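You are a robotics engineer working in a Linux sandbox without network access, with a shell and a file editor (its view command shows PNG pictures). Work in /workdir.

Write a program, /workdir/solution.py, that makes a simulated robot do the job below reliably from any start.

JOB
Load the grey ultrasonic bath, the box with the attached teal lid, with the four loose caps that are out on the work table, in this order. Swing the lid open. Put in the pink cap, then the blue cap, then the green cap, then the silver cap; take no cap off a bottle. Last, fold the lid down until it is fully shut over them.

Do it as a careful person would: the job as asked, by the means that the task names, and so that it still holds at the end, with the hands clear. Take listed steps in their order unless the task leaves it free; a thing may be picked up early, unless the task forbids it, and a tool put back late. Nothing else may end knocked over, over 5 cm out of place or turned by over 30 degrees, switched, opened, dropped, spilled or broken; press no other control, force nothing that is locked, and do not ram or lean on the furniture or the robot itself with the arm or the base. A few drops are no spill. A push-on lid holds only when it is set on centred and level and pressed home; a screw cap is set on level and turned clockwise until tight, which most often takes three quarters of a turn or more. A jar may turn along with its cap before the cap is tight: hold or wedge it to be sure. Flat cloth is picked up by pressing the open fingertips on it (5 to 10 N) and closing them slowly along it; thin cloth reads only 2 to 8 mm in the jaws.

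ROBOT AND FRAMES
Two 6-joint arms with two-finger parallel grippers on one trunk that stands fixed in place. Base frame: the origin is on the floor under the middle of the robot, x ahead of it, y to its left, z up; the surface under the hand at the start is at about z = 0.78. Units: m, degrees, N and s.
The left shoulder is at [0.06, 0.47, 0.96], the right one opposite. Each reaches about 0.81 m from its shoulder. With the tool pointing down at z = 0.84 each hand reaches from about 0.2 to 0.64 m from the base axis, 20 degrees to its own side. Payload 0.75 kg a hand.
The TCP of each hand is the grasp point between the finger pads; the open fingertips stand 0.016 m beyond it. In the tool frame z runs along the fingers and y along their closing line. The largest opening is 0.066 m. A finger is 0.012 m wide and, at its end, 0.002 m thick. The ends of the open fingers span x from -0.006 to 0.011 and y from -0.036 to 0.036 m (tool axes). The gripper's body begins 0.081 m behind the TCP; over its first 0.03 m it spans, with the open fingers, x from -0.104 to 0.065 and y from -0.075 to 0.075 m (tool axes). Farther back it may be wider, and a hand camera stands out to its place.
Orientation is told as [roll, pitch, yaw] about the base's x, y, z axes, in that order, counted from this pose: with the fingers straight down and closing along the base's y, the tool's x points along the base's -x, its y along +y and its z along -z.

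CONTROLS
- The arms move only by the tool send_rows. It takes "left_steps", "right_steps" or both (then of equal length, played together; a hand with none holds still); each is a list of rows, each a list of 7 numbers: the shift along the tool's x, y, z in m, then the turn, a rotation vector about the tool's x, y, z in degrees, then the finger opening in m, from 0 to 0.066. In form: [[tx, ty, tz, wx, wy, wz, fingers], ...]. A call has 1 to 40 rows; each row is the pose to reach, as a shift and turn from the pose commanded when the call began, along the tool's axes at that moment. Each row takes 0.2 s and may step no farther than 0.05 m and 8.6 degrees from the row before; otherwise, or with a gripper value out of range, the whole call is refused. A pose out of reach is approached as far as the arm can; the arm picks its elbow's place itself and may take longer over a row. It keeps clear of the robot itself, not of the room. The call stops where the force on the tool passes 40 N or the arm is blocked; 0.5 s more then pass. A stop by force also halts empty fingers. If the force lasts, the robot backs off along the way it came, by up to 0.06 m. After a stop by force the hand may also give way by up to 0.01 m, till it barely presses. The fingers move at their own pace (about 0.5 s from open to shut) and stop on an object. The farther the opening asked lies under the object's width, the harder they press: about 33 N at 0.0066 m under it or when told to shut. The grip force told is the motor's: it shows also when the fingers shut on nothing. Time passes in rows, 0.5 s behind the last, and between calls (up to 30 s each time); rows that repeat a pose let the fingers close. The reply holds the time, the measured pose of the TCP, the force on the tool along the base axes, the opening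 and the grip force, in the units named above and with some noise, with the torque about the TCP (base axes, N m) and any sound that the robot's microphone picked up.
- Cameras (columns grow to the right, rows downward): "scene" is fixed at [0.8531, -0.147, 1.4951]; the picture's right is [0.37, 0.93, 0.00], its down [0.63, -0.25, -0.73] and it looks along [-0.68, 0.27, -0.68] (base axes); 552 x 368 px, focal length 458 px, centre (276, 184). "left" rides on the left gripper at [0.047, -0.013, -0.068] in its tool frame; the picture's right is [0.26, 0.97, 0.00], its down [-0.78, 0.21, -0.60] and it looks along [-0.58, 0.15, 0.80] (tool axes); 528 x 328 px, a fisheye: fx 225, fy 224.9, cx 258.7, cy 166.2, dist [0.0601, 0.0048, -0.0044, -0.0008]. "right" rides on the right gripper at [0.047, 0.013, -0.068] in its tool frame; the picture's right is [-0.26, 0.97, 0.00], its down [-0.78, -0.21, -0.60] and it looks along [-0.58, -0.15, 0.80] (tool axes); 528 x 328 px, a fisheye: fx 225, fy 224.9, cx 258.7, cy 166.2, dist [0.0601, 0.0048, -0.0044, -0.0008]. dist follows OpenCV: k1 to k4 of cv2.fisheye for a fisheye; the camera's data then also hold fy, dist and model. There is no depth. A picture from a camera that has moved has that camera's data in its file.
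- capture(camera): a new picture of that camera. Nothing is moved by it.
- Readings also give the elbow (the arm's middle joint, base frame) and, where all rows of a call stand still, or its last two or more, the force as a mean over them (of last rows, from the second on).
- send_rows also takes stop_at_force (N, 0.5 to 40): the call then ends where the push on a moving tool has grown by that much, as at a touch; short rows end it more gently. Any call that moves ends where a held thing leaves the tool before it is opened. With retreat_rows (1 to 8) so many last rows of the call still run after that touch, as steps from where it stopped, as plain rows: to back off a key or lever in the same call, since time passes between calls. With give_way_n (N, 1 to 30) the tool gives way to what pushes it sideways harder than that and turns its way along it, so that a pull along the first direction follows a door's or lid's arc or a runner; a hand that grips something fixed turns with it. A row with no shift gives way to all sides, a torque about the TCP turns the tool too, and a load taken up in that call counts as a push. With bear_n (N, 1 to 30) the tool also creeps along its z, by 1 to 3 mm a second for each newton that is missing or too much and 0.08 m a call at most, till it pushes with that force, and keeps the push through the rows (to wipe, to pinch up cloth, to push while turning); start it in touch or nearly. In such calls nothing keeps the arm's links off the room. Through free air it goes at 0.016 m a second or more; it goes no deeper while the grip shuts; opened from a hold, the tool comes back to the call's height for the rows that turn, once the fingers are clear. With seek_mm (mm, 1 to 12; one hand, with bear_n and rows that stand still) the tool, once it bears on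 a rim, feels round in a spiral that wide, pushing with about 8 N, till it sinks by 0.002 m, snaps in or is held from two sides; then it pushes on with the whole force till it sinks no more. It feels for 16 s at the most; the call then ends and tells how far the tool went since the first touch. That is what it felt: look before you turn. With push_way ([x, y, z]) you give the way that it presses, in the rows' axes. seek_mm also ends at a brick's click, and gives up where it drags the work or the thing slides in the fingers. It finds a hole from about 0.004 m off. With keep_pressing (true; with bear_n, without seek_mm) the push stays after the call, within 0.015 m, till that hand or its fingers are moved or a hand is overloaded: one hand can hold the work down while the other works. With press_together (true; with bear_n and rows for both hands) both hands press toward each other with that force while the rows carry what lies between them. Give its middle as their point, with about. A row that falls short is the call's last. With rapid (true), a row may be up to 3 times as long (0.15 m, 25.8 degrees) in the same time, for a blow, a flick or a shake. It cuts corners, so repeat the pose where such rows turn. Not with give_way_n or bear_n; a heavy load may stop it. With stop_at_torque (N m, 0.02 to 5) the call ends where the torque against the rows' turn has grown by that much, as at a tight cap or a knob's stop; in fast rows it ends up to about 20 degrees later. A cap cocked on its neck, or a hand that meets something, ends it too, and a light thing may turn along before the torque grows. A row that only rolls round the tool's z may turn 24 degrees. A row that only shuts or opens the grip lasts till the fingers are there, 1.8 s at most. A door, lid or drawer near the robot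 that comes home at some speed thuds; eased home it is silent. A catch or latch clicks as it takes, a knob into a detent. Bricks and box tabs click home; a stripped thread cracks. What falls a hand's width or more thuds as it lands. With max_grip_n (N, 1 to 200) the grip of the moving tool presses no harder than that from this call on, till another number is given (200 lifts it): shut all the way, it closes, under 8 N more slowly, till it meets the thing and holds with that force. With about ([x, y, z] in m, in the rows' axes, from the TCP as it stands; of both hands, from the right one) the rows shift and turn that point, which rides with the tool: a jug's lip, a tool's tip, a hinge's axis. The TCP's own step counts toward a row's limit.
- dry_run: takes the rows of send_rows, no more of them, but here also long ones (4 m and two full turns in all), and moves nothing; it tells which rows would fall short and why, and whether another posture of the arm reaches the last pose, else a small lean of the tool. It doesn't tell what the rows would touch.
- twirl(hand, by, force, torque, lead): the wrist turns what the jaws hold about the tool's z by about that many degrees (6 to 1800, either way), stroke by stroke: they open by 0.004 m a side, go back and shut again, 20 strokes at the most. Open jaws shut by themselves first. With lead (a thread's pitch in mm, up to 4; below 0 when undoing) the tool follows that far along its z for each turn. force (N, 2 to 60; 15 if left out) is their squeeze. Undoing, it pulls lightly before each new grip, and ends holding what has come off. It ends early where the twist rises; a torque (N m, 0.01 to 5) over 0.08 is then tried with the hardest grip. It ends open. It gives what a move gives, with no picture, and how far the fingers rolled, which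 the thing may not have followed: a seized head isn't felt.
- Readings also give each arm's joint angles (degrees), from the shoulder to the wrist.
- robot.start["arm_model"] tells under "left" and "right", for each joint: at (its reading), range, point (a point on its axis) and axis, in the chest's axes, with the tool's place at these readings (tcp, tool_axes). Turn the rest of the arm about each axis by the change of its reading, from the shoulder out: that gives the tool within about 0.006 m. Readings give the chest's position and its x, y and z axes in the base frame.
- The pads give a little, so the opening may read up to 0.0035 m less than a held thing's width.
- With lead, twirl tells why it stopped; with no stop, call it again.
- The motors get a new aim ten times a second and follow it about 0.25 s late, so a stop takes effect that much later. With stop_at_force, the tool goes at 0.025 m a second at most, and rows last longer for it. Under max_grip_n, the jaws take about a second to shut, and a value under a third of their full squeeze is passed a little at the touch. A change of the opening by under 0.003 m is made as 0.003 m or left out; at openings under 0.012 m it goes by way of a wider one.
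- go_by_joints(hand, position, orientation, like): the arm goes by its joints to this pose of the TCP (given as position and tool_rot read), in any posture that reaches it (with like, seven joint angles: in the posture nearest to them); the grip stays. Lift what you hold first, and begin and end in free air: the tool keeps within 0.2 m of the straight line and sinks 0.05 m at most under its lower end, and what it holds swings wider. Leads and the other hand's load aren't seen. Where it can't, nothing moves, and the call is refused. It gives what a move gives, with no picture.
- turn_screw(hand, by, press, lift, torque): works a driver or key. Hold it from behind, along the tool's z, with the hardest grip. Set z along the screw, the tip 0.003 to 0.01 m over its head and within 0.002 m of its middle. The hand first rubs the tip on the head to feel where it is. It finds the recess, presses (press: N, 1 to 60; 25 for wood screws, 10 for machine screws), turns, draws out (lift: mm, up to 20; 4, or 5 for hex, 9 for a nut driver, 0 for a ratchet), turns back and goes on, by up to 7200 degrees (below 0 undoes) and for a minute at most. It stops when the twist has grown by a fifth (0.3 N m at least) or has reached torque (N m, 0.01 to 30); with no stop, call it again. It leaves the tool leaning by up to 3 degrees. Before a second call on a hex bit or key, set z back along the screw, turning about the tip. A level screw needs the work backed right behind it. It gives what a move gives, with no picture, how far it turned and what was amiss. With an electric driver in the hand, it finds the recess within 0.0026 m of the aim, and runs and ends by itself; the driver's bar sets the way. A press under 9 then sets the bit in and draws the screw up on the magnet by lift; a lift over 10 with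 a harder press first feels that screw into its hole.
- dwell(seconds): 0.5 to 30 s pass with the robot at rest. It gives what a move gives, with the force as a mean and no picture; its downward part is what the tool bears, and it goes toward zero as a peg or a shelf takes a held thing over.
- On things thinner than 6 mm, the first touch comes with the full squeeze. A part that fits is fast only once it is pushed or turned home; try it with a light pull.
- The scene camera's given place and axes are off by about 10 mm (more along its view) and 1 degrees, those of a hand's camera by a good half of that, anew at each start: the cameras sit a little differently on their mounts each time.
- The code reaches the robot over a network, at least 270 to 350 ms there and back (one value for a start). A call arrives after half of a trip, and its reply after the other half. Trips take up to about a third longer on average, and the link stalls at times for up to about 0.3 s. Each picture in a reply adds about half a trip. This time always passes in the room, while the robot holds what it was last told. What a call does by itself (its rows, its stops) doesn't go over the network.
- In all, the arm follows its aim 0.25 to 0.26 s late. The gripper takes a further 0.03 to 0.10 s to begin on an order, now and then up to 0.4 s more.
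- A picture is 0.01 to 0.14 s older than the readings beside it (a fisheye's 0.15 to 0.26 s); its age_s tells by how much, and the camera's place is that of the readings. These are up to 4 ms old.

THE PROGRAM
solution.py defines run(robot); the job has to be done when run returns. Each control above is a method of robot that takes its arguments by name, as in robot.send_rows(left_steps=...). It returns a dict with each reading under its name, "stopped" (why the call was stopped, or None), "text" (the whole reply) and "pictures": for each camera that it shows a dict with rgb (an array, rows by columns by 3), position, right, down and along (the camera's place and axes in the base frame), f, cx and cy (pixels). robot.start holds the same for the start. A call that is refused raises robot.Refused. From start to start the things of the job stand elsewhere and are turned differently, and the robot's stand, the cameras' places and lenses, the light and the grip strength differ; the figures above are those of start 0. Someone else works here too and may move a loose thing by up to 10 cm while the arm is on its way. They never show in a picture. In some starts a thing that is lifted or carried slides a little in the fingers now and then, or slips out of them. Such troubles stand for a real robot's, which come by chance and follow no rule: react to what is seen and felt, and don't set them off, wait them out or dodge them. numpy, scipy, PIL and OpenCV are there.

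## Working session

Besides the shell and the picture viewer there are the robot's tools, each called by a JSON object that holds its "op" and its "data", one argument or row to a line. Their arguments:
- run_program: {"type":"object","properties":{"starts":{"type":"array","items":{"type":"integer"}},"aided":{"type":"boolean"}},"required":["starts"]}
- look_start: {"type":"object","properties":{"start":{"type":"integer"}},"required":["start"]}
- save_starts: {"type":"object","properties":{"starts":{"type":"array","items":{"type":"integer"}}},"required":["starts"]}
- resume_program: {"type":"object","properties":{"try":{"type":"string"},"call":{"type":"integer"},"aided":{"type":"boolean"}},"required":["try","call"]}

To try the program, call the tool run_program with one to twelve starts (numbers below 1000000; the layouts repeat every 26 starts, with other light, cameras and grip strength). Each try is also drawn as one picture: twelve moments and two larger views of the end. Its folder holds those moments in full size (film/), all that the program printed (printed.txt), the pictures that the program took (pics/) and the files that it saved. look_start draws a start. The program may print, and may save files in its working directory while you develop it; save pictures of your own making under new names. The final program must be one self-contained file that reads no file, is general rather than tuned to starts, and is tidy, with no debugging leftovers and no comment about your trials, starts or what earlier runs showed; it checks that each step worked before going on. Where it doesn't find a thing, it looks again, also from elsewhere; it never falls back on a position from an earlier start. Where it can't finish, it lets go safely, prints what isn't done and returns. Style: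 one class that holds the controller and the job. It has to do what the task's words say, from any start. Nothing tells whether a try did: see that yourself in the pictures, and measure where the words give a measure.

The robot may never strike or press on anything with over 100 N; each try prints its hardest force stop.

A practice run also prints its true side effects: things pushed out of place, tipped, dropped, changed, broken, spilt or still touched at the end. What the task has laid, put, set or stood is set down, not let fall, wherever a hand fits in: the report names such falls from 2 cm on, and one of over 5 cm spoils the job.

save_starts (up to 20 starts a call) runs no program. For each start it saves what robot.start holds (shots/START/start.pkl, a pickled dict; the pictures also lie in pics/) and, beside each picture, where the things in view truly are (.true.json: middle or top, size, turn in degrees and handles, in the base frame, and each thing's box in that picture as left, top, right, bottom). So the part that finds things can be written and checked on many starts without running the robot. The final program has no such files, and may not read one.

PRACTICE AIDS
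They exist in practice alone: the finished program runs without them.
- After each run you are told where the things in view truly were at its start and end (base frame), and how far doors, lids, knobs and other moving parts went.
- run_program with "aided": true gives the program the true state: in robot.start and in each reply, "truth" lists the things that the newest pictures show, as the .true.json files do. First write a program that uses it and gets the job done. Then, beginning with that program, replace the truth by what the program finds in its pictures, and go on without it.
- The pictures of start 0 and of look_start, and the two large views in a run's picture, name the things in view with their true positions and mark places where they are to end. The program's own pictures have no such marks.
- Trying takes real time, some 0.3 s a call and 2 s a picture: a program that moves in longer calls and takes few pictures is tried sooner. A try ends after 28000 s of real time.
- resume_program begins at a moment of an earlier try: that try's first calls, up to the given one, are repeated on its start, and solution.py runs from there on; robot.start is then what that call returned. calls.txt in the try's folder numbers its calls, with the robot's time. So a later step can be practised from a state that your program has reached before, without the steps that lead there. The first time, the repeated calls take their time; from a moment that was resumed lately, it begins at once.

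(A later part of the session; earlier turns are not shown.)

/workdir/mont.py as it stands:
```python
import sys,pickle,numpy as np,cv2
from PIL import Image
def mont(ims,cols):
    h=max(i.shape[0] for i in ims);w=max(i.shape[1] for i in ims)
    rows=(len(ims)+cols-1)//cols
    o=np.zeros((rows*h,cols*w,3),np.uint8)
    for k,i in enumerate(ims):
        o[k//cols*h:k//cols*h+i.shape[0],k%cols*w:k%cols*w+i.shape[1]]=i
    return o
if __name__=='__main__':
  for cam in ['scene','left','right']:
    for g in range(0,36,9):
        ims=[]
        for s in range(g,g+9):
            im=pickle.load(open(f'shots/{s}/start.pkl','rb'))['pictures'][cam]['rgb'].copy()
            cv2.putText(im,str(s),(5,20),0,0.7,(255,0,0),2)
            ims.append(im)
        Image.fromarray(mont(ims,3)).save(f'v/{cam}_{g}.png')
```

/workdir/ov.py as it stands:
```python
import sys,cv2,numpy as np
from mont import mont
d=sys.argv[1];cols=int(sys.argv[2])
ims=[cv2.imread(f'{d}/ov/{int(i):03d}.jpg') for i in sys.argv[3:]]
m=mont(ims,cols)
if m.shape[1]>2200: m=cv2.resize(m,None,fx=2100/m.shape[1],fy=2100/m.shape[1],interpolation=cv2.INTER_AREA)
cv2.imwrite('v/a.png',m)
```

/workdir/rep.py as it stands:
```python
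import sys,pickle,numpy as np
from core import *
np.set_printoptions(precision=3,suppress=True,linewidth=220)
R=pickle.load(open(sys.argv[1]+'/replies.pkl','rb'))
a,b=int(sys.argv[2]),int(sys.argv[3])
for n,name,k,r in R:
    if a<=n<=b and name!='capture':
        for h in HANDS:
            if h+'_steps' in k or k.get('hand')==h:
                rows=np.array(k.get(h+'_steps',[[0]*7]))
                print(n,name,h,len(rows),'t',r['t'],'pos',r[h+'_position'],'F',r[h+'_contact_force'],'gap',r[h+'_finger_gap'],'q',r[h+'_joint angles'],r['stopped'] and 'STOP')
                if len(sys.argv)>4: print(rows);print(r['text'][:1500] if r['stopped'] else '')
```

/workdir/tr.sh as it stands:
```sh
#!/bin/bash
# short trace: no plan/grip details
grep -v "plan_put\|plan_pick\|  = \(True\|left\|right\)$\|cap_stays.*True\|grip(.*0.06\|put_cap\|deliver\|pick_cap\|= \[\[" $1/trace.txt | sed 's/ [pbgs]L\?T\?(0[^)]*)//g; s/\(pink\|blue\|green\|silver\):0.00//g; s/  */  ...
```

{"op": "run_program", "data": {
  "starts": [26,27,29,30,31,32,33,34,35,48],
  "aided": false
}}

```text
start 26: the program ran to its end; ended at 612 s after 242 calls; force stops 0; side effects: spare roll on/cap was dropped, not set down; roll-on cap was let fall 15 cm into its place; picture: runs/017_start26/film.png
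truly, at the start (base frame, m): bath lid middle [0.43, 0.023, 0.903], turned to -0.0 degrees (shut 0.0, open 100.0); spray cap middle [0.49, 0.2, 0.794], turned -90.0 degrees; spray cap middle [0.45, -0.1, 0.794], turned -90.0 degrees; spray cap middle [0.41, 0.2, 0.794], turned -90.0 degrees; roll-on cap middle [0.38, -0.1, 0.794], turned -90.0 degrees; bath start button middle [0.458, -0.043, 0.836], slid to -0.0 (shut 0.0, open 0.003); ultrasonic bath middle [0.431, 0.028, 0.842], turned -12.0 degrees; ultrasonic bath cord middle [0.584, -0.042, 0.791]
truly, at the end (base frame, m): bath lid middle [0.445, 0.094, 0.962], turned to 98.5 degrees (shut 0.0, open 100.0); spray cap middle [0.412, 0.02, 0.849], turned 52.0 degrees; bath top [0.43, 0.025, 0.835], turned -12.0 degrees; spray cap middle [0.459, 0.04, 0.849], turned -112.0 degrees; spray cap middle [0.477, 0.001, 0.849], turned 46.0 degrees; roll-on cap middle [0.44, -0.08, 0.788], turned -25.0 degrees
truly, parts that move: bath lid turns from 0 (shut) to 100 (open) degrees: -0 at the start, -0 to 100 on the way, 98.5 at the end; bath start button slides from 0 (shut) to 3 (open) mm: -0 at the start, -0 to -0 on the way, -0 at the end
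faults [['drop', 'silver', 1, 0.5], ['cap', 'pink', 0.06, 0.05]]
stopped 126 (practice) the load left the tool
stopped 143 stopped in row 3 (right hand): the held thing left the tool; the commanded pose is now the
Stopped: the silver cap was not found. Not done: put in the silver cap, check the load, shut the lid, clear the hands.
calls 240 t 612.1 real 1197 cpu 94 {'go_by_joints': 9, 'send_rows': 907, 'capture': 174, 'dwell': 8}

start 27: the program ran to its end; ended at 453 s after 172 calls; force stops 0; side effects: none; picture: runs/017_start27/film.png
truly, at the start (base frame, m): bath lid middle [0.412, 0.044, 0.903], turned to -0.0 degrees (shut 0.0, open 100.0); spray cap middle [0.49, 0.2, 0.794], turned -90.0 degrees; spray cap middle [0.45, -0.1, 0.794], turned -90.0 degrees; spray cap middle [0.41, 0.2, 0.794], turned -90.0 degrees; roll-on cap middle [0.38, -0.1, 0.794], turned -90.0 degrees; bath start button middle [0.34, 0.05, 0.836], slid to -0.0 (shut 0.0, open 0.003); ultrasonic bath middle [0.415, 0.041, 0.842], turned -131.0 degrees; ultrasonic bath cord middle [0.469, -0.18, 0.792]
truly, at the end (base frame, m): bath lid middle [0.413, 0.043, 0.903], turned to -0.0 degrees (shut 0.0, open 100.0); spray cap middle [0.401, 0.021, 0.849], turned 73.0 degrees; bath top [0.414, 0.042, 0.835], turned -132.0 degrees; spray cap middle [0.438, 0.065, 0.849], turned 86.0 degrees; spray cap middle [0.433, 0.042, 0.849], turned -102.0 degrees; roll-on cap middle [0.409, 0.062, 0.849], turned -131.0 degrees; ultrasonic bath cord middle [0.468, -0.181, 0.792]
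truly, parts that move: bath lid turns from 0 (shut) to 100 (open) degrees: -0 at the start, -0 to 100 on the way, -0 at the end; bath start button slides from 0 (shut) to 3 (open) mm: -0 at the start, -0 to -0 on the way, -0 at the end
faults [['bath', 'open', 0.03, 0.05, 0.0], ['drop', 'blue', 0, 1.0]]
stopped 86 (practice) the load left the tool
The four caps are in the bath and its lid is shut.
calls 170 t 452.5 real 827 cpu 39 {'go_by_joints': 7, 'send_rows': 670, 'capture': 104, 'dwell': 4}

start 29: the program ran to its end; ended at 810 s after 291 calls; force stops 0; side effects: spare roll on/cap was dropped, not set down; roll-on cap was let fall 5 cm into its place; picture: runs/017_start29/film.png
truly, at the start (base frame, m): bath lid middle [0.458, -0.03, 0.903], turned to -0.0 degrees (shut 0.0, open 100.0); spray cap middle [0.49, 0.1, 0.794], turned -90.0 degrees; spray cap middle [0.45, -0.2, 0.794], turned -90.0 degrees; spray cap middle [0.41, 0.1, 0.794], turned -90.0 degrees; roll-on cap middle [0.38, -0.2, 0.794], turned -90.0 degrees; ultrasonic bath middle [0.458, -0.025, 0.842], turned -4.0 degrees; ultrasonic bath cord middle [0.58, -0.127, 0.791]
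truly, at the end (base frame, m): bath lid middle [0.458, -0.03, 0.903], turned to -0.0 degrees (shut 0.0, open 100.0)
truly, parts that move: bath lid turns from 0 (shut) to 100 (open) degrees: -0 at the start, -0 to 100 on the way, -0 at the end; bath start button slides from 0 (shut) to 3 (open) mm: -0 at the start, -0 to -0 on the way, -0 at the end
faults [['drop', 'green', 2, 0.5], ['drop', 'silver', 3, 0.5], ['cap', 'silver', 0.02, -0.015]]
stopped 139 (practice) the load left the tool
stopped 218 (practice) the load left the tool
The four caps are in the bath and its lid is shut.
calls 287 t 809.5 real 1538 cpu 95 {'go_by_joints': 10, 'send_rows': 1254, 'capture': 168, 'dwell': 8}

start 30: the program ran to its end; ended at 599 s after 232 calls; force stops 0; side effects: none; picture: runs/017_start30/film.png
truly, at the start (base frame, m): bath lid middle [0.413, 0.053, 0.903], turned to -0.0 degrees (shut 0.0, open 100.0); spray cap middle [0.49, 0.15, 0.794], turned -90.0 degrees; spray cap middle [0.45, -0.15, 0.794], turned -90.0 degrees; spray cap middle [0.41, 0.15, 0.794], turned -90.0 degrees; roll-on cap middle [0.38, -0.15, 0.794], turned -90.0 degrees; bath start button middle [0.362, 0.103, 0.836], slid to -0.0 (shut 0.0, open 0.003); ultrasonic bath middle [0.413, 0.048, 0.842], turned -171.0 degrees; ultrasonic bath cord middle [0.456, -0.141, 0.791]
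truly, at the end (base frame, m): bath lid middle [0.413, 0.052, 0.903], turned to -0.0 degrees (shut 0.0, open 100.0); spray cap middle [0.448, 0.044, 0.849], turned -100.0 degrees; bath top [0.413, 0.051, 0.835], turned -171.0 degrees; spray cap middle [0.404, 0.057, 0.845], turned 160.0 degrees; spray cap middle [0.389, 0.03, 0.845], turned -175.0 degrees; roll-on cap middle [0.442, 0.075, 0.849], turned 121.0 degrees; bath start button middle [0.362, 0.103, 0.836], slid to -0.0 (shut 0.0, open 0.003)
truly, parts that move: bath lid turns from 0 (shut) to 100 (open) degrees: -0 at the start, -0 to 100 on the way, -0 at the end; bath start button slides from 0 (shut) to 3 (open) mm: -0 at the start, -0 to -0 on the way, -0 at the end
faults [['drop', 'green', 1, 0.2], ['drop', 'blue', 1, 0.75]]
stopped 76 (practice) the load left the tool
stopped 118 (practice) the load left the tool
223 heard: thud
The four caps are in the bath and its lid is shut.
calls 228 t 598.5 real 1175 cpu 63 {'go_by_joints': 10, 'send_rows': 962, 'capture': 129, 'dwell': 8}

start 31: the program ran to its end; ended at 558 s after 200 calls; force stops 0; side effects: spare mist/cap was dropped, not set down; spray cap was let fall 11 cm into its place; picture: runs/017_start31/film.png
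truly, at the start (base frame, m): bath lid middle [0.453, 0.035, 0.903], turned to -0.0 degrees (shut 0.0, open 100.0); spray cap middle [0.49, 0.2, 0.794], turned -90.0 degrees; spray cap middle [0.45, -0.1, 0.794], turned -90.0 degrees; spray cap middle [0.41, 0.2, 0.794], turned -90.0 degrees; roll-on cap middle [0.38, -0.1, 0.794], turned -90.0 degrees; bath start button middle [0.405, -0.019, 0.836], slid to -0.0 (shut 0.0, open 0.003); ultrasonic bath middle [0.458, 0.036, 0.842], turned -78.0 degrees; ultrasonic bath cord middle [0.529, -0.161, 0.795]
truly, at the end (base frame, m): bath lid middle [0.453, 0.035, 0.903], turned to -0.0 degrees (shut 0.0, open 100.0)
truly, parts that move: bath lid turns from 0 (shut) to 100 (open) degrees: -0 at the start, -0 to 100 on the way, -0 at the end; bath start button slides from 0 (shut) to 3 (open) mm: -0 at the start, -0 to -0 on the way, -0 at the end
faults [['drop', 'pink', 1, 0.85], ['drop', 'silver', 1, 0.95], ['cap', 'blue', -0.03, -0.06]]
stopped 72 (practice) the load left the tool
144 heard: thud
stopped 155 (practice) the load left the tool
The four caps are in the bath and its lid is shut.
calls 196 t 558.3 real 1064 cpu 56 {'go_by_joints': 9, 'send_rows': 858, 'capture': 130, 'dwell': 8}

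start 32: the program ran to its end; ended at 680 s after 267 calls; force stops 0; side effects: none; picture: runs/017_start32/film.png
truly, at the start (base frame, m): bath lid middle [0.396, 0.007, 0.903], turned to -0.0 degrees (shut 0.0, open 100.0); spray cap middle [0.49, 0.15, 0.794], turned -90.0 degrees; spray cap middle [0.45, -0.15, 0.794], turned -90.0 degrees; spray cap middle [0.41, 0.15, 0.794], turned -90.0 degrees; roll-on cap middle [0.38, -0.15, 0.794], turned -90.0 degrees; bath start button middle [0.427, -0.057, 0.836], slid to -0.0 (shut 0.0, open 0.003); ultrasonic bath middle [0.397, 0.012, 0.842], turned -10.0 degrees; ultrasonic bath cord middle [0.557, -0.082, 0.791]
truly, at the end (base frame, m): bath lid middle [0.396, 0.007, 0.903], turned to -0.0 degrees (shut 0.0, open 100.0); bath top [0.396, 0.009, 0.835], turned -10.0 degrees
truly, parts that move: bath lid turns from 0 (shut) to 100 (open) degrees: -0 at the start, -0 to 100 on the way, -0 at the end; bath start button slides from 0 (shut) to 3 (open) mm: -0 at the start, -0 to -0 on the way, -0 at the end
faults [['bath', 'shut', -0.03, 0.04, 0.0], ['drop', 'pink', 1, 0.5]]
stopped 65 (practice) the load left the tool
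The four caps are in the bath and its lid is shut.
calls 265 t 679.9 real 1255 cpu 57 {'go_by_joints': 8, 'send_rows': 1047, 'capture': 138, 'dwell': 4}

start 33: the program ran to its end; ended at 615 s after 222 calls; force stops 0; side effects: none; picture: runs/017_start33/film.png
truly, at the start (base frame, m): bath lid middle [0.435, 0.004, 0.903], turned to -0.0 degrees (shut 0.0, open 100.0); spray cap middle [0.49, 0.15, 0.794], turned -90.0 degrees; spray cap middle [0.45, -0.15, 0.794], turned -90.0 degrees; spray cap middle [0.41, 0.15, 0.794], turned -90.0 degrees; roll-on cap middle [0.38, -0.15, 0.794], turned -90.0 degrees; bath start button middle [0.444, 0.076, 0.836], slid to -0.0 (shut 0.0, open 0.003); ultrasonic bath middle [0.432, 0.001, 0.842], turned 137.0 degrees; ultrasonic bath cord middle [0.459, -0.126, 0.791]
truly, at the end (base frame, m): bath lid middle [0.435, 0.004, 0.903], turned to -0.0 degrees (shut 0.0, open 100.0); spray cap middle [0.405, 0.001, 0.849], turned -118.0 degrees; bath top [0.434, 0.003, 0.835], turned 137.0 degrees; spray cap middle [0.452, -0.038, 0.845], turned 138.0 degrees; spray cap middle [0.43, 0.015, 0.845], turned -37.0 degrees; roll-on cap middle [0.466, -0.006, 0.849], turned -137.0 degrees
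truly, parts that move: bath lid turns from 0 (shut) to 100 (open) degrees: -0 at the start, -0 to 100 on the way, -0 at the end; bath start button slides from 0 (shut) to 3 (open) mm: -0 at the start, -0 to -0 on the way, -0 at the end
faults [['drop', 'blue', 1, 0.3], ['drop', 'green', 1, 0.6]]
stopped 78 (practice) the load left the tool
stopped 137 (practice) the load left the tool
The four caps are in the bath and its lid is shut.
calls 218 t 614.8 real 1160 cpu 62 {'go_by_joints': 10, 'send_rows': 940, 'capture': 135, 'dwell': 9}

start 34: the program ran to its end; ended at 368 s after 137 calls; force stops 5, the hardest at 48 N; side effects: none; picture: runs/017_start34/film.png
truly, at the start (base frame, m): bath lid middle [0.351, 0.0, 0.903], turned to -0.0 degrees (shut 0.0, open 100.0); spray cap middle [0.49, 0.15, 0.794], turned -90.0 degrees; spray cap middle [0.45, -0.15, 0.794], turned -90.0 degrees; spray cap middle [0.41, 0.15, 0.794], turned -90.0 degrees; roll-on cap middle [0.38, -0.15, 0.794], turned -90.0 degrees; bath start button middle [0.293, 0.042, 0.836], slid to -0.0 (shut 0.0, open 0.003); ultrasonic bath middle [0.353, -0.005, 0.842], turned -162.0 degrees; ultrasonic bath cord middle [0.436, -0.173, 0.791]
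truly, at the end (base frame, m): bath lid middle [0.354, -0.007, 0.903], turned to -0.0 degrees (shut 0.0, open 100.0); bath top [0.355, -0.009, 0.835], turned -156.0 degrees; spray cap middle [0.285, -0.257, 0.79], turned 46.0 degrees; spray cap middle [0.41, 0.15, 0.794], turned -90.0 degrees; roll-on cap middle [0.383, -0.159, 0.794], turned -113.0 degrees; ultrasonic bath cord middle [0.447, -0.186, 0.792]
truly, parts that move: bath lid turns from 0 (shut) to 100 (open) degrees: -0 at the start, -0 to 100 on the way, -0 at the end; bath start button slides from 0 (shut) to 3 (open) mm: -0 at the start, -0 to -0 on the way, -0 at the end
faults [['bath', 'blue', 0.02, -0.06, 0.1], ['drop', 'silver', 1, 0.15]]
stopped 88 stopped in row 4 (right hand): the force on the tool passed its limit at 48 N (the reading
stopped 89 stopped in row 7 (right hand): the force on the tool passed its limit at 47 N (the reading
stopped 90 stopped in row 10 (right hand): the force on the tool passed its limit at 46 N (the readin
stopped 94 stopped in row 25 (right hand): the force on the tool passed its limit at 40 N (the readin
stopped 95 stopped in row 5 (right hand): the force on the tool passed its limit at 40 N (the reading
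Stopped: the lid was not seen. Not done: put in the blue cap, put in the green cap, put in the silver cap, check the load, shut the lid, clear the hands.
calls 137 t 367.9 real 738 cpu 34 {'go_by_joints': 9, 'send_rows': 605, 'capture': 89}

start 35: the program ran to its end; ended at 466 s after 188 calls; force stops 0; side effects: none; picture: runs/017_start35/film.png
truly, at the start (base frame, m): bath lid middle [0.365, 0.001, 0.903], turned to -0.0 degrees (shut 0.0, open 100.0); spray cap middle [0.49, 0.15, 0.794], turned -90.0 degrees; spray cap middle [0.45, -0.15, 0.794], turned -90.0 degrees; spray cap middle [0.41, 0.15, 0.794], turned -90.0 degrees; roll-on cap middle [0.38, -0.15, 0.794], turned -90.0 degrees; bath start button middle [0.379, -0.069, 0.836], slid to -0.0 (shut 0.0, open 0.003); ultrasonic bath middle [0.367, 0.006, 0.842], turned -25.0 degrees; ultrasonic bath cord middle [0.553, -0.089, 0.791]
truly, at the end (base frame, m): bath lid middle [0.365, 0.002, 0.903], turned to -0.0 degrees (shut 0.0, open 100.0); bath top [0.366, 0.003, 0.835], turned -25.0 degrees
truly, parts that move: bath lid turns from 0 (shut) to 100 (open) degrees: -0 at the start, -0 to 99.4 on the way, -0 at the end; bath start button slides from 0 (shut) to 3 (open) mm: -0 at the start, -0 to -0 on the way, -0 at the end
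faults [['drop', 'lid', 0, 0.5], ['cap', 'green', -0.08, 0.03], ['cap', 'silver', -0.05, -0.07]]
stopped 42 (practice) the load left the tool
The four caps are in the bath and its lid is shut.
calls 186 t 465.9 real 861 cpu 48 {'go_by_joints': 7, 'send_rows': 689, 'capture': 114}

start 48: the program ran to its end; ended at 485 s after 183 calls; force stops 0; side effects: none; picture: runs/017_start48/film.png
truly, at the start (base frame, m): bath lid middle [0.408, -0.045, 0.903], turned to -0.0 degrees (shut 0.0, open 100.0); spray cap middle [0.49, 0.1, 0.794], turned -90.0 degrees; spray cap middle [0.45, -0.2, 0.794], turned -90.0 degrees; spray cap middle [0.41, 0.1, 0.794], turned -90.0 degrees; roll-on cap middle [0.38, -0.2, 0.794], turned -90.0 degrees; ultrasonic bath middle [0.408, -0.05, 0.842], turned 173.0 degrees; ultrasonic bath cord middle [0.443, -0.212, 0.791]
truly, at the end (base frame, m): bath lid middle [0.408, -0.045, 0.903], turned to -0.0 degrees (shut 0.0, open 100.0); spray cap middle [0.435, -0.062, 0.849], turned -163.0 degrees; bath top [0.408, -0.047, 0.835], turned 173.0 degrees; spray cap middle [0.394, -0.044, 0.849], turned 91.0 degrees; spray cap middle [0.372, -0.064, 0.849], turned -76.0 degrees; ultrasonic bath cord middle [0.443, -0.212, 0.791]
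truly, parts that move: bath lid turns from 0 (shut) to 100 (open) degrees: -0 at the start, -0 to 98.7 on the way, -0 at the end; bath start button slides from 0 (shut) to 3 (open) mm: -0 at the start, -0 to -0 on the way, -0 at the end
faults [['drop', 'pink', 0, 0.6], ['drop', 'silver', 0, 0.9]]
stopped 62 (practice) the load left the tool
stopped 133 (practice) the load left the tool
The four caps are in the bath and its lid is shut.
calls 179 t 485.1 real 887 cpu 43 {'go_by_joints': 9, 'send_rows': 722, 'capture': 103, 'dwell': 8}
```

```bash
cd /workdir && ./tr.sh runs/017_start26 220 | awk '$1>=120' | grep -v "bath_stays" | cut -c1-200 | head -75; python3 rep.py runs/017_start26 138 146
```

```text
 120 305.4 look[39] right ['silver'] bath(0.4269,0.0260,-12.7) lid 98.5 | -None +(silver,0.75,3.7) silver:0.74
 123 311.4 reach right -> True calls 3 miss [-2. -0.6 -1.3]
 124 313.9 grip(right, 0.0000) = 0.0155 [0.0s]
 126 315.7 ?? FAULT ['drop', 'silver', 1, 0.5]
 126 322.0 !! STOPPED send_rows: (practice) the load left the tool
 126 322.0 = False
 126 322.0 cap_lost(right, silver)
 128 326.5 find_cap(silver)
 129 326.5 look[40] scene ['pink'] bath(0.4269,0.0260,-12.7) lid 98.5 | -(lid,0.21,3.6) +(pink,0.79,0.3) pink:0.71 blue:0.42 green:0.17
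 133 338.2 look[41] right ['blue', 'green', 'lid', 'pink'] bath(0.4268,0.0259,-12.7) lid 98.6 | +(lid,0.28,0.1) +(pink,1.0,1.9) pink:0.97 +(blue,0.71,0.3) blue:0.91 +(green,0.79,0.0) green:0.86 silver
 135 342.7 look[42] right ['silver'] bath(0.4269,0.0259,-12.7) lid 98.6 | -None +(silver,0.67,0.0) silver:0.55
 135 342.7 set_lid(1.6930, fn)
 136 348.9 plan_transfer(silver, True) = [<right c=0.2 [-1.956, 0.37, -0.001, 0.082]>, <right c=3.7 [-0.038, 0.021, 0.001, -1.68, 0.365, -0.109, 0.447]>] [2.3s]
 138 356.0 look[43] right ['silver'] bath(0.4269,0.0259,-12.7) lid 98.6 | -None +(silver,0.71,0.6) silver:0.40
 139 359.2 reach right -> True calls 1 miss [0.6 1.4 0.6]
 140 359.2 look[44] right ['silver'] bath(0.4269,0.0260,-12.7) lid 98.6 | -None +(silver,0.67,8.7) silver:0.47
 141 362.0 reach right -> True calls 1 miss [-0.5 -0.9 0.3]
 142 364.4 grip(right, 0.0000) = 0.0139 [0.0s]
 143 366.5 !! STOPPED send_rows: stopped in row 3 (right hand): the held thing left the tool; the commanded pose is now the measured one
 143 366.5 ## stopped in row 3 (right hand): the held thing left the tool; the commanded pose is now the measured one
 144 368.0 cap_lost(right, silver)
 146 372.5 find_cap(silver)
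 147 372.5 look[45] scene ['pink'] bath(0.4270,0.0260,-12.7) lid 98.5 | -(lid,0.21,3.9) +(pink,0.62,0.2) pink:0.69 blue:0.42 green:0.18
 151 384.1 look[46] right ['blue', 'green', 'lid', 'pink'] bath(0.4269,0.0260,-12.7) lid 98.5 | +(lid,0.24,0.2) +(pink,1.0,0.2) pink:0.96 +(blue,0.67,0.0) blue:0.86 +(green,0.71,0.1) green:0.78 silver
 153 388.1 look[47] right [] bath(0.4269,0.0260,-12.7) lid 98.5 | -None silver:0.41
 155 391.6 look[48] right ['silver'] bath(0.4269,0.0260,-12.7) lid 98.5 | -None +(silver,0.75,0.0) silver:0.55
 155 391.6 set_lid(1.6930, fn)
 156 397.7 plan_transfer(silver, True) = [<right c=0.2 [-1.251, 0.303, -0.0, 0.0]>, <right c=5.0 [-0.025, 0.021, 0.005, -1.668, 0.327, 0.043, 0.593]>] [2.0s]
 158 403.0 look[49] right ['silver'] bath(0.4269,0.0260,-12.7) lid 98.5 | -None -(silver,0.42,24.7) -(silver,0.29,0.0) silver:0.46
 158 403.0 set_lid(1.6930, fn)
 159 407.0 plan_transfer(silver, True) = [<right c=1.1 [2.877, 0.31, -0.001, 0.008]>, <right c=14.0 [-0.044, 0.02, 0.011, -0.277, 0.184, 0.358, 0.103]>] [3.5s]
 161 415.9 look[50] right [] bath(0.4269,0.0260,-12.7) lid 98.5 | -None silver:0.30
 162 415.9 look[51] right [] bath(0.4269,0.0260,-12.7) lid 98.5 | -None silver:0.31
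 162 415.9 find_cap(silver)
 163 415.9 look[52] scene ['pink'] bath(0.4269,0.0260,-12.7) lid 98.5 | -(lid,0.25,4.4) +(pink,0.54,0.1) pink:0.60 blue:0.43 green:0.18
 165 422.8 look[53] right ['blue', 'green', 'lid', 'pink'] bath(0.4269,0.0260,-12.7) lid 98.5 | +(lid,0.35,0.1) +(pink,1.0,0.4) pink:0.95 +(blue,0.67,0.0) blue:0.84 +(green,0.79,0.2) green:0.85 silver
 167 428.0 look[54] right [] bath(0.4269,0.0260,-12.7) lid 98.5 | -None silver:0.41
 169 431.2 look[55] right [] bath(0.4269,0.0260,-12.7) lid 98.5 | -None silver:0.29
 171 435.2 look[56] right [] bath(0.4269,0.0260,-12.7) lid 98.5 | -None silver:0.32
 173 439.0 look[57] right ['lid'] bath(0.4268,0.0259,-12.7) lid 98.5 | +(lid,0.24,1.3) silver:0.49
 175 442.3 look[58] right ['lid'] bath(0.4268,0.0258,-12.7) lid 98.5 | +(lid,0.22,2.6) silver:0.31
 177 446.2 look[59] right [] bath(0.4268,0.0258,-12.7) lid 98.5 | -None silver:0.23
 179 450.0 look[60] right ['lid'] bath(0.4269,0.0258,-12.7) lid 98.5 | +(lid,0.29,1.1) blue:0.21 silver:0.51
 181 455.8 look[61] right ['pink'] bath(0.4269,0.0258,-12.7) lid 98.5 | -None -(pink,0.21,0.1) pink:0.69 blue:0.23 silver:0.33
 183 463.2 look[62] right [] bath(0.4269,0.0258,-12.7) lid 98.5 | -(lid,0.14,2.3) silver:0.29
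 185 467.1 look[63] right [] bath(0.4269,0.0258,-12.7) lid 98.5 | -None silver:0.18
 188 477.6 look[64] left [] bath(0.4269,0.0258,-12.7) lid 98.5 | -None silver:0.24
 190 480.6 look[65] left [] bath(0.4269,0.0258,-12.7) lid 98.5 | -None silver:0.28
 192 483.9 look[66] left [] bath(0.4269,0.0258,-12.7) lid 98.5 | -None silver:0.19
 194 487.8 look[67] left [] bath(0.4269,0.0258,-12.7) lid 98.5 | -None silver:0.16
 196 491.5 look[68] left [] bath(0.4269,0.0258,-12.7) lid 98.5 | -None silver:0.29
 198 494.7 look[69] left [] bath(0.4269,0.0258,-12.7) lid 98.5 | -None silver:0.15
 200 498.6 look[70] left [] bath(0.4269,0.0258,-12.7) lid 98.5 | -None silver:0.20
 202 509.1 look[71] left ['blue', 'green', 'pink'] bath(0.4268,0.0259,-12.6) lid 98.5 | -(lid,0.11,1.0) +(pink,0.46,0.0) pink:0.89 +(blue,0.5,0.3) blue:0.81 +(green,0.67,3.6) green:0.81 silver:0.37
 205 521.2 look[72] right [] bath(0.4268,0.0259,-12.6) lid 98.5 | -None silver:0.45
 207 524.5 look[73] right [] bath(0.4268,0.0259,-12.6) lid 98.5 | -None silver:0.31
 209 528.5 look[74] right [] bath(0.4268,0.0259,-12.6) lid 98.5 | -None silver:0.31
 211 532.4 look[75] right [] bath(0.4268,0.0259,-12.6) lid 98.5 | -None silver:0.48
 213 536.0 look[76] right [] bath(0.4268,0.0259,-12.6) lid 98.5 | -None silver:0.37
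 215 540.1 look[77] right [] bath(0.4268,0.0259,-12.6) lid 98.5 | -None silver:0.40
 217 543.5 look[78] right [] bath(0.4268,0.0259,-12.6) lid 98.5 | -None silver:0.49
 219 548.4 look[79] right [] bath(0.4268,0.0259,-12.6) lid 98.5 | -None silver:0.36
 221 554.8 look[80] right ['green', 'lid'] bath(0.4271,0.0260,-12.6) lid 98.5 | +(lid,0.25,4.2) blue:0.23 +(green,0.42,0.3) green:0.52 silver:0.34
 223 558.1 look[81] right [] bath(0.4271,0.0260,-12.6) lid 98.5 | -(lid,0.19,0.3) blue:0.28 green:0.49 silver:0.45
 226 569.9 look[82] left [] bath(0.4271,0.0260,-12.6) lid 98.5 | -None silver:0.23
 228 572.7 look[83] left [] bath(0.4271,0.0260,-12.6) lid 98.5 | -None silver:0.23
 231 584.5 look[84] left [] bath(0.4271,0.0260,-12.6) lid 98.5 | -(lid,0.19,1.1) silver:0.25
 233 593.4 look[85] left [] bath(0.4271,0.0260,-12.6) lid 98.5 | -None silver:0.22
 235 597.3 look[86] left [] bath(0.4271,0.0260,-12.6) lid 98.5 | -None silver:0.28
 237 600.7 look[87] left [] bath(0.4271,0.0260,-12.6) lid 98.5 | -None silver:0.23
 239 604.8 look[88] left [] bath(0.4271,0.0260,-12.6) lid 98.5 | -None silver:0.20
 239 604.8 = False
 239 604.8 give_up()
139 send_rows right 7 t 359.2 pos [0.439, -0.0878, 0.823] F [-9.7, -9.0, 3.8] gap 0.0351 q [41.9, 34.5, 0.0, 89.0, 14.9, 37.1, 149.4] None
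141 send_rows right 5 t 362.0 pos [0.4411, -0.0816, 0.804] F [-9.6, -11.3, 3.8] gap 0.0351 q [42.6, 37.4, 0.0, 87.8, 14.1, 35.2, 150.2] None
142 send_rows right 2 t 364.4 pos [0.4431, -0.0797, 0.8061] F [-11.6, -9.1, 3.2] gap 0.0139 q [42.6, 37.5, 0.0, 87.2, 13.8, 35.5, 150.5] None
143 send_rows right 5 t 366.5 pos [0.4343, -0.0948, 0.842] F [-7.0, -7.1, -0.6] gap 0.0 q [41.8, 31.4, 0.0, 90.2, 13.7, 39.6, 150.4] STOP
144 send_rows right 3 t 368.0 pos [0.4328, -0.0996, 0.8798] F [11.8, 12.2, -4.8] gap 0.0 q [41.4, 26.3, 0.0, 91.4, 13.5, 41.4, 150.9] None
146 send_rows right 2 t 372.5 pos [0.4328, -0.1013, 0.8797] F [13.0, 10.8, -4.0] gap 0.0659 q [41.4, 26.0, 0.0, 91.7, 13.1, 41.4, 150.9] None
```

```bash
cd /workdir && ./tr.sh runs/017_start34 220 | awk '$1>=72' | cut -c1-220 | head -60
```

```text
 73 200.1 look[24] right ['blue', 'silver'] bath(0.3723,-0.0615,-155.9) lid 97.5 | -None +(blue,0.58,1.2) blue:0.92 +(silver,0.62,0.0) silver:0.55
 74 203.3 reach right -> True calls 1 miss [ 1. -1.5 1.8]
 75 203.3 look[25] right ['blue', 'silver'] bath(0.3724,-0.0615,-155.9) lid 97.5 | -None +(blue,0.5,0.7) blue:0.80 +(silver,0.62,0.3) silver:0.57
 76 206.2 reach right -> True calls 1 miss [-0.1 -0.4 0.7]
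 77 208.5 grip(right, 0.0000) = 0.0195 [0.0s]
 81 222.4 look[26] scene ['green'] bath(0.3723,-0.0615,-155.9) lid 97.5 | -None -(lid,0.26,6.3) -(lid,0.43,2.5) +(green,0.92,0.0) green:0.79
 82 222.4 look[27] right [] bath(0.3723,-0.0615,-155.9) lid 97.5 | -None 
 82 222.4 bath_stays(right) = True [0.5s]
 87 232.9 reach right -> True calls 5 miss [-1.2 0.4 1.6]
 88 234.5 !! STOPPED send_rows: stopped in row 4 (right hand): the force on the tool passed its limit at 48 N (the readings are from after the stop); the commanded pose is now the measured one
 89 236.6 !! STOPPED send_rows: stopped in row 7 (right hand): the force on the tool passed its limit at 47 N (the readings are from after the stop); the commanded pose is now the measured one
 90 239.3 !! STOPPED send_rows: stopped in row 10 (right hand): the force on the tool passed its limit at 46 N (the readings are from after the stop); the commanded pose is now the measured one
 90 239.3 reach right -> False calls 3 miss [ 2.5 3.2 42.3]
 91 241.2 = False
 94 255.7 !! STOPPED send_rows: stopped in row 25 (right hand): the force on the tool passed its limit at 40 N (the readings are from after the stop); the commanded pose is now the measured one
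 95 257.7 !! STOPPED send_rows: stopped in row 5 (right hand): the force on the tool passed its limit at 40 N (the readings are from after the stop); the commanded pose is now the measured one
 97 260.0 look[28] scene ['green'] bath(0.3723,-0.0615,-155.9) lid 97.5 | -None -(lid,0.21,3.6) -(lid,0.26,4.4) +(green,0.88,0.0) green:0.80
 98 260.0 look[29] right [] bath(0.3723,-0.0615,-155.9) lid 97.5 | -None 
 98 260.0 bath_stays(right) = True [0.6s]
 104 272.4 reach right -> False calls 6 miss [ 8. -5.6 -7.8]
 105 274.5 = False
 109 289.8 look[30] scene ['green'] bath(0.3723,-0.0615,-155.9) lid 97.5 | -None -(lid,0.21,19.3) -(lid,0.29,9.2) +(green,0.92,0.0) green:0.81
 110 289.8 look[31] right [] bath(0.3723,-0.0615,-155.9) lid 97.5 | -None -(lid,0.18,4.8) -None 
 110 289.8 bath_stays(right) = False [1.0s]
 110 289.8 = False
 110 289.8 measure_lid([left])
 111 289.8 look[32] scene ['green'] bath(0.3723,-0.0615,-155.9) lid 97.5 | -None -(lid,0.21,3.5) -(lid,0.18,8.7) +(green,0.92,0.0) green:0.81
 114 306.3 look[33] left [] bath(0.3723,-0.0615,-155.9) lid 97.5 | -None -(lid,0.1,4.6) -None 
 116 315.7 look[34] left [] bath(0.3723,-0.0615,-155.9) lid 97.5 | -None -(lid,0.22,4.2) -None 
 119 326.9 look[35] left [] bath(0.3723,-0.0615,-155.9) lid 97.5 | -None -(lid,0.07,2.5) -None 
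 121 331.9 look[36] left [] bath(0.3723,-0.0615,-155.9) lid 97.5 | -None -None -None 
 121 331.9 give_up()
 123 337.3 look[37] scene ['green'] bath(0.3723,-0.0615,-155.9) lid 97.5 | -None -(lid,0.21,3.6) -(lid,0.24,4.1) +(green,0.92,0.0) green:0.77
 124 337.3 look[38] right ['silver'] bath(0.3723,-0.0615,-155.9) lid 97.5 | -None -(silver,0.83,15.6) +(silver,0.83,0.0) silver:0.54
 124 337.3 bath_stays(right) = True [0.7s]
 128 346.7 reach right -> True calls 4 miss [0.9 0. 0.1]
 130 350.7 reach right -> True calls 2 miss [-1.2 -0.2 -1. ]
 133 355.9 reach right -> True calls 3 miss [-1.5 2.6 0.1]
 134 357.3 grip(right, 0.0280) = 0.0281 [0.0s]
```

```bash
cd /workdir && python3 ov.py runs/017_start26 3 42 43 44 48 49 50 54 57 60 && cp v/a.png v/b.png && python3 ov.py runs/017_start34 3 26 27 31 32 33 34
```

```text
(no output)
```

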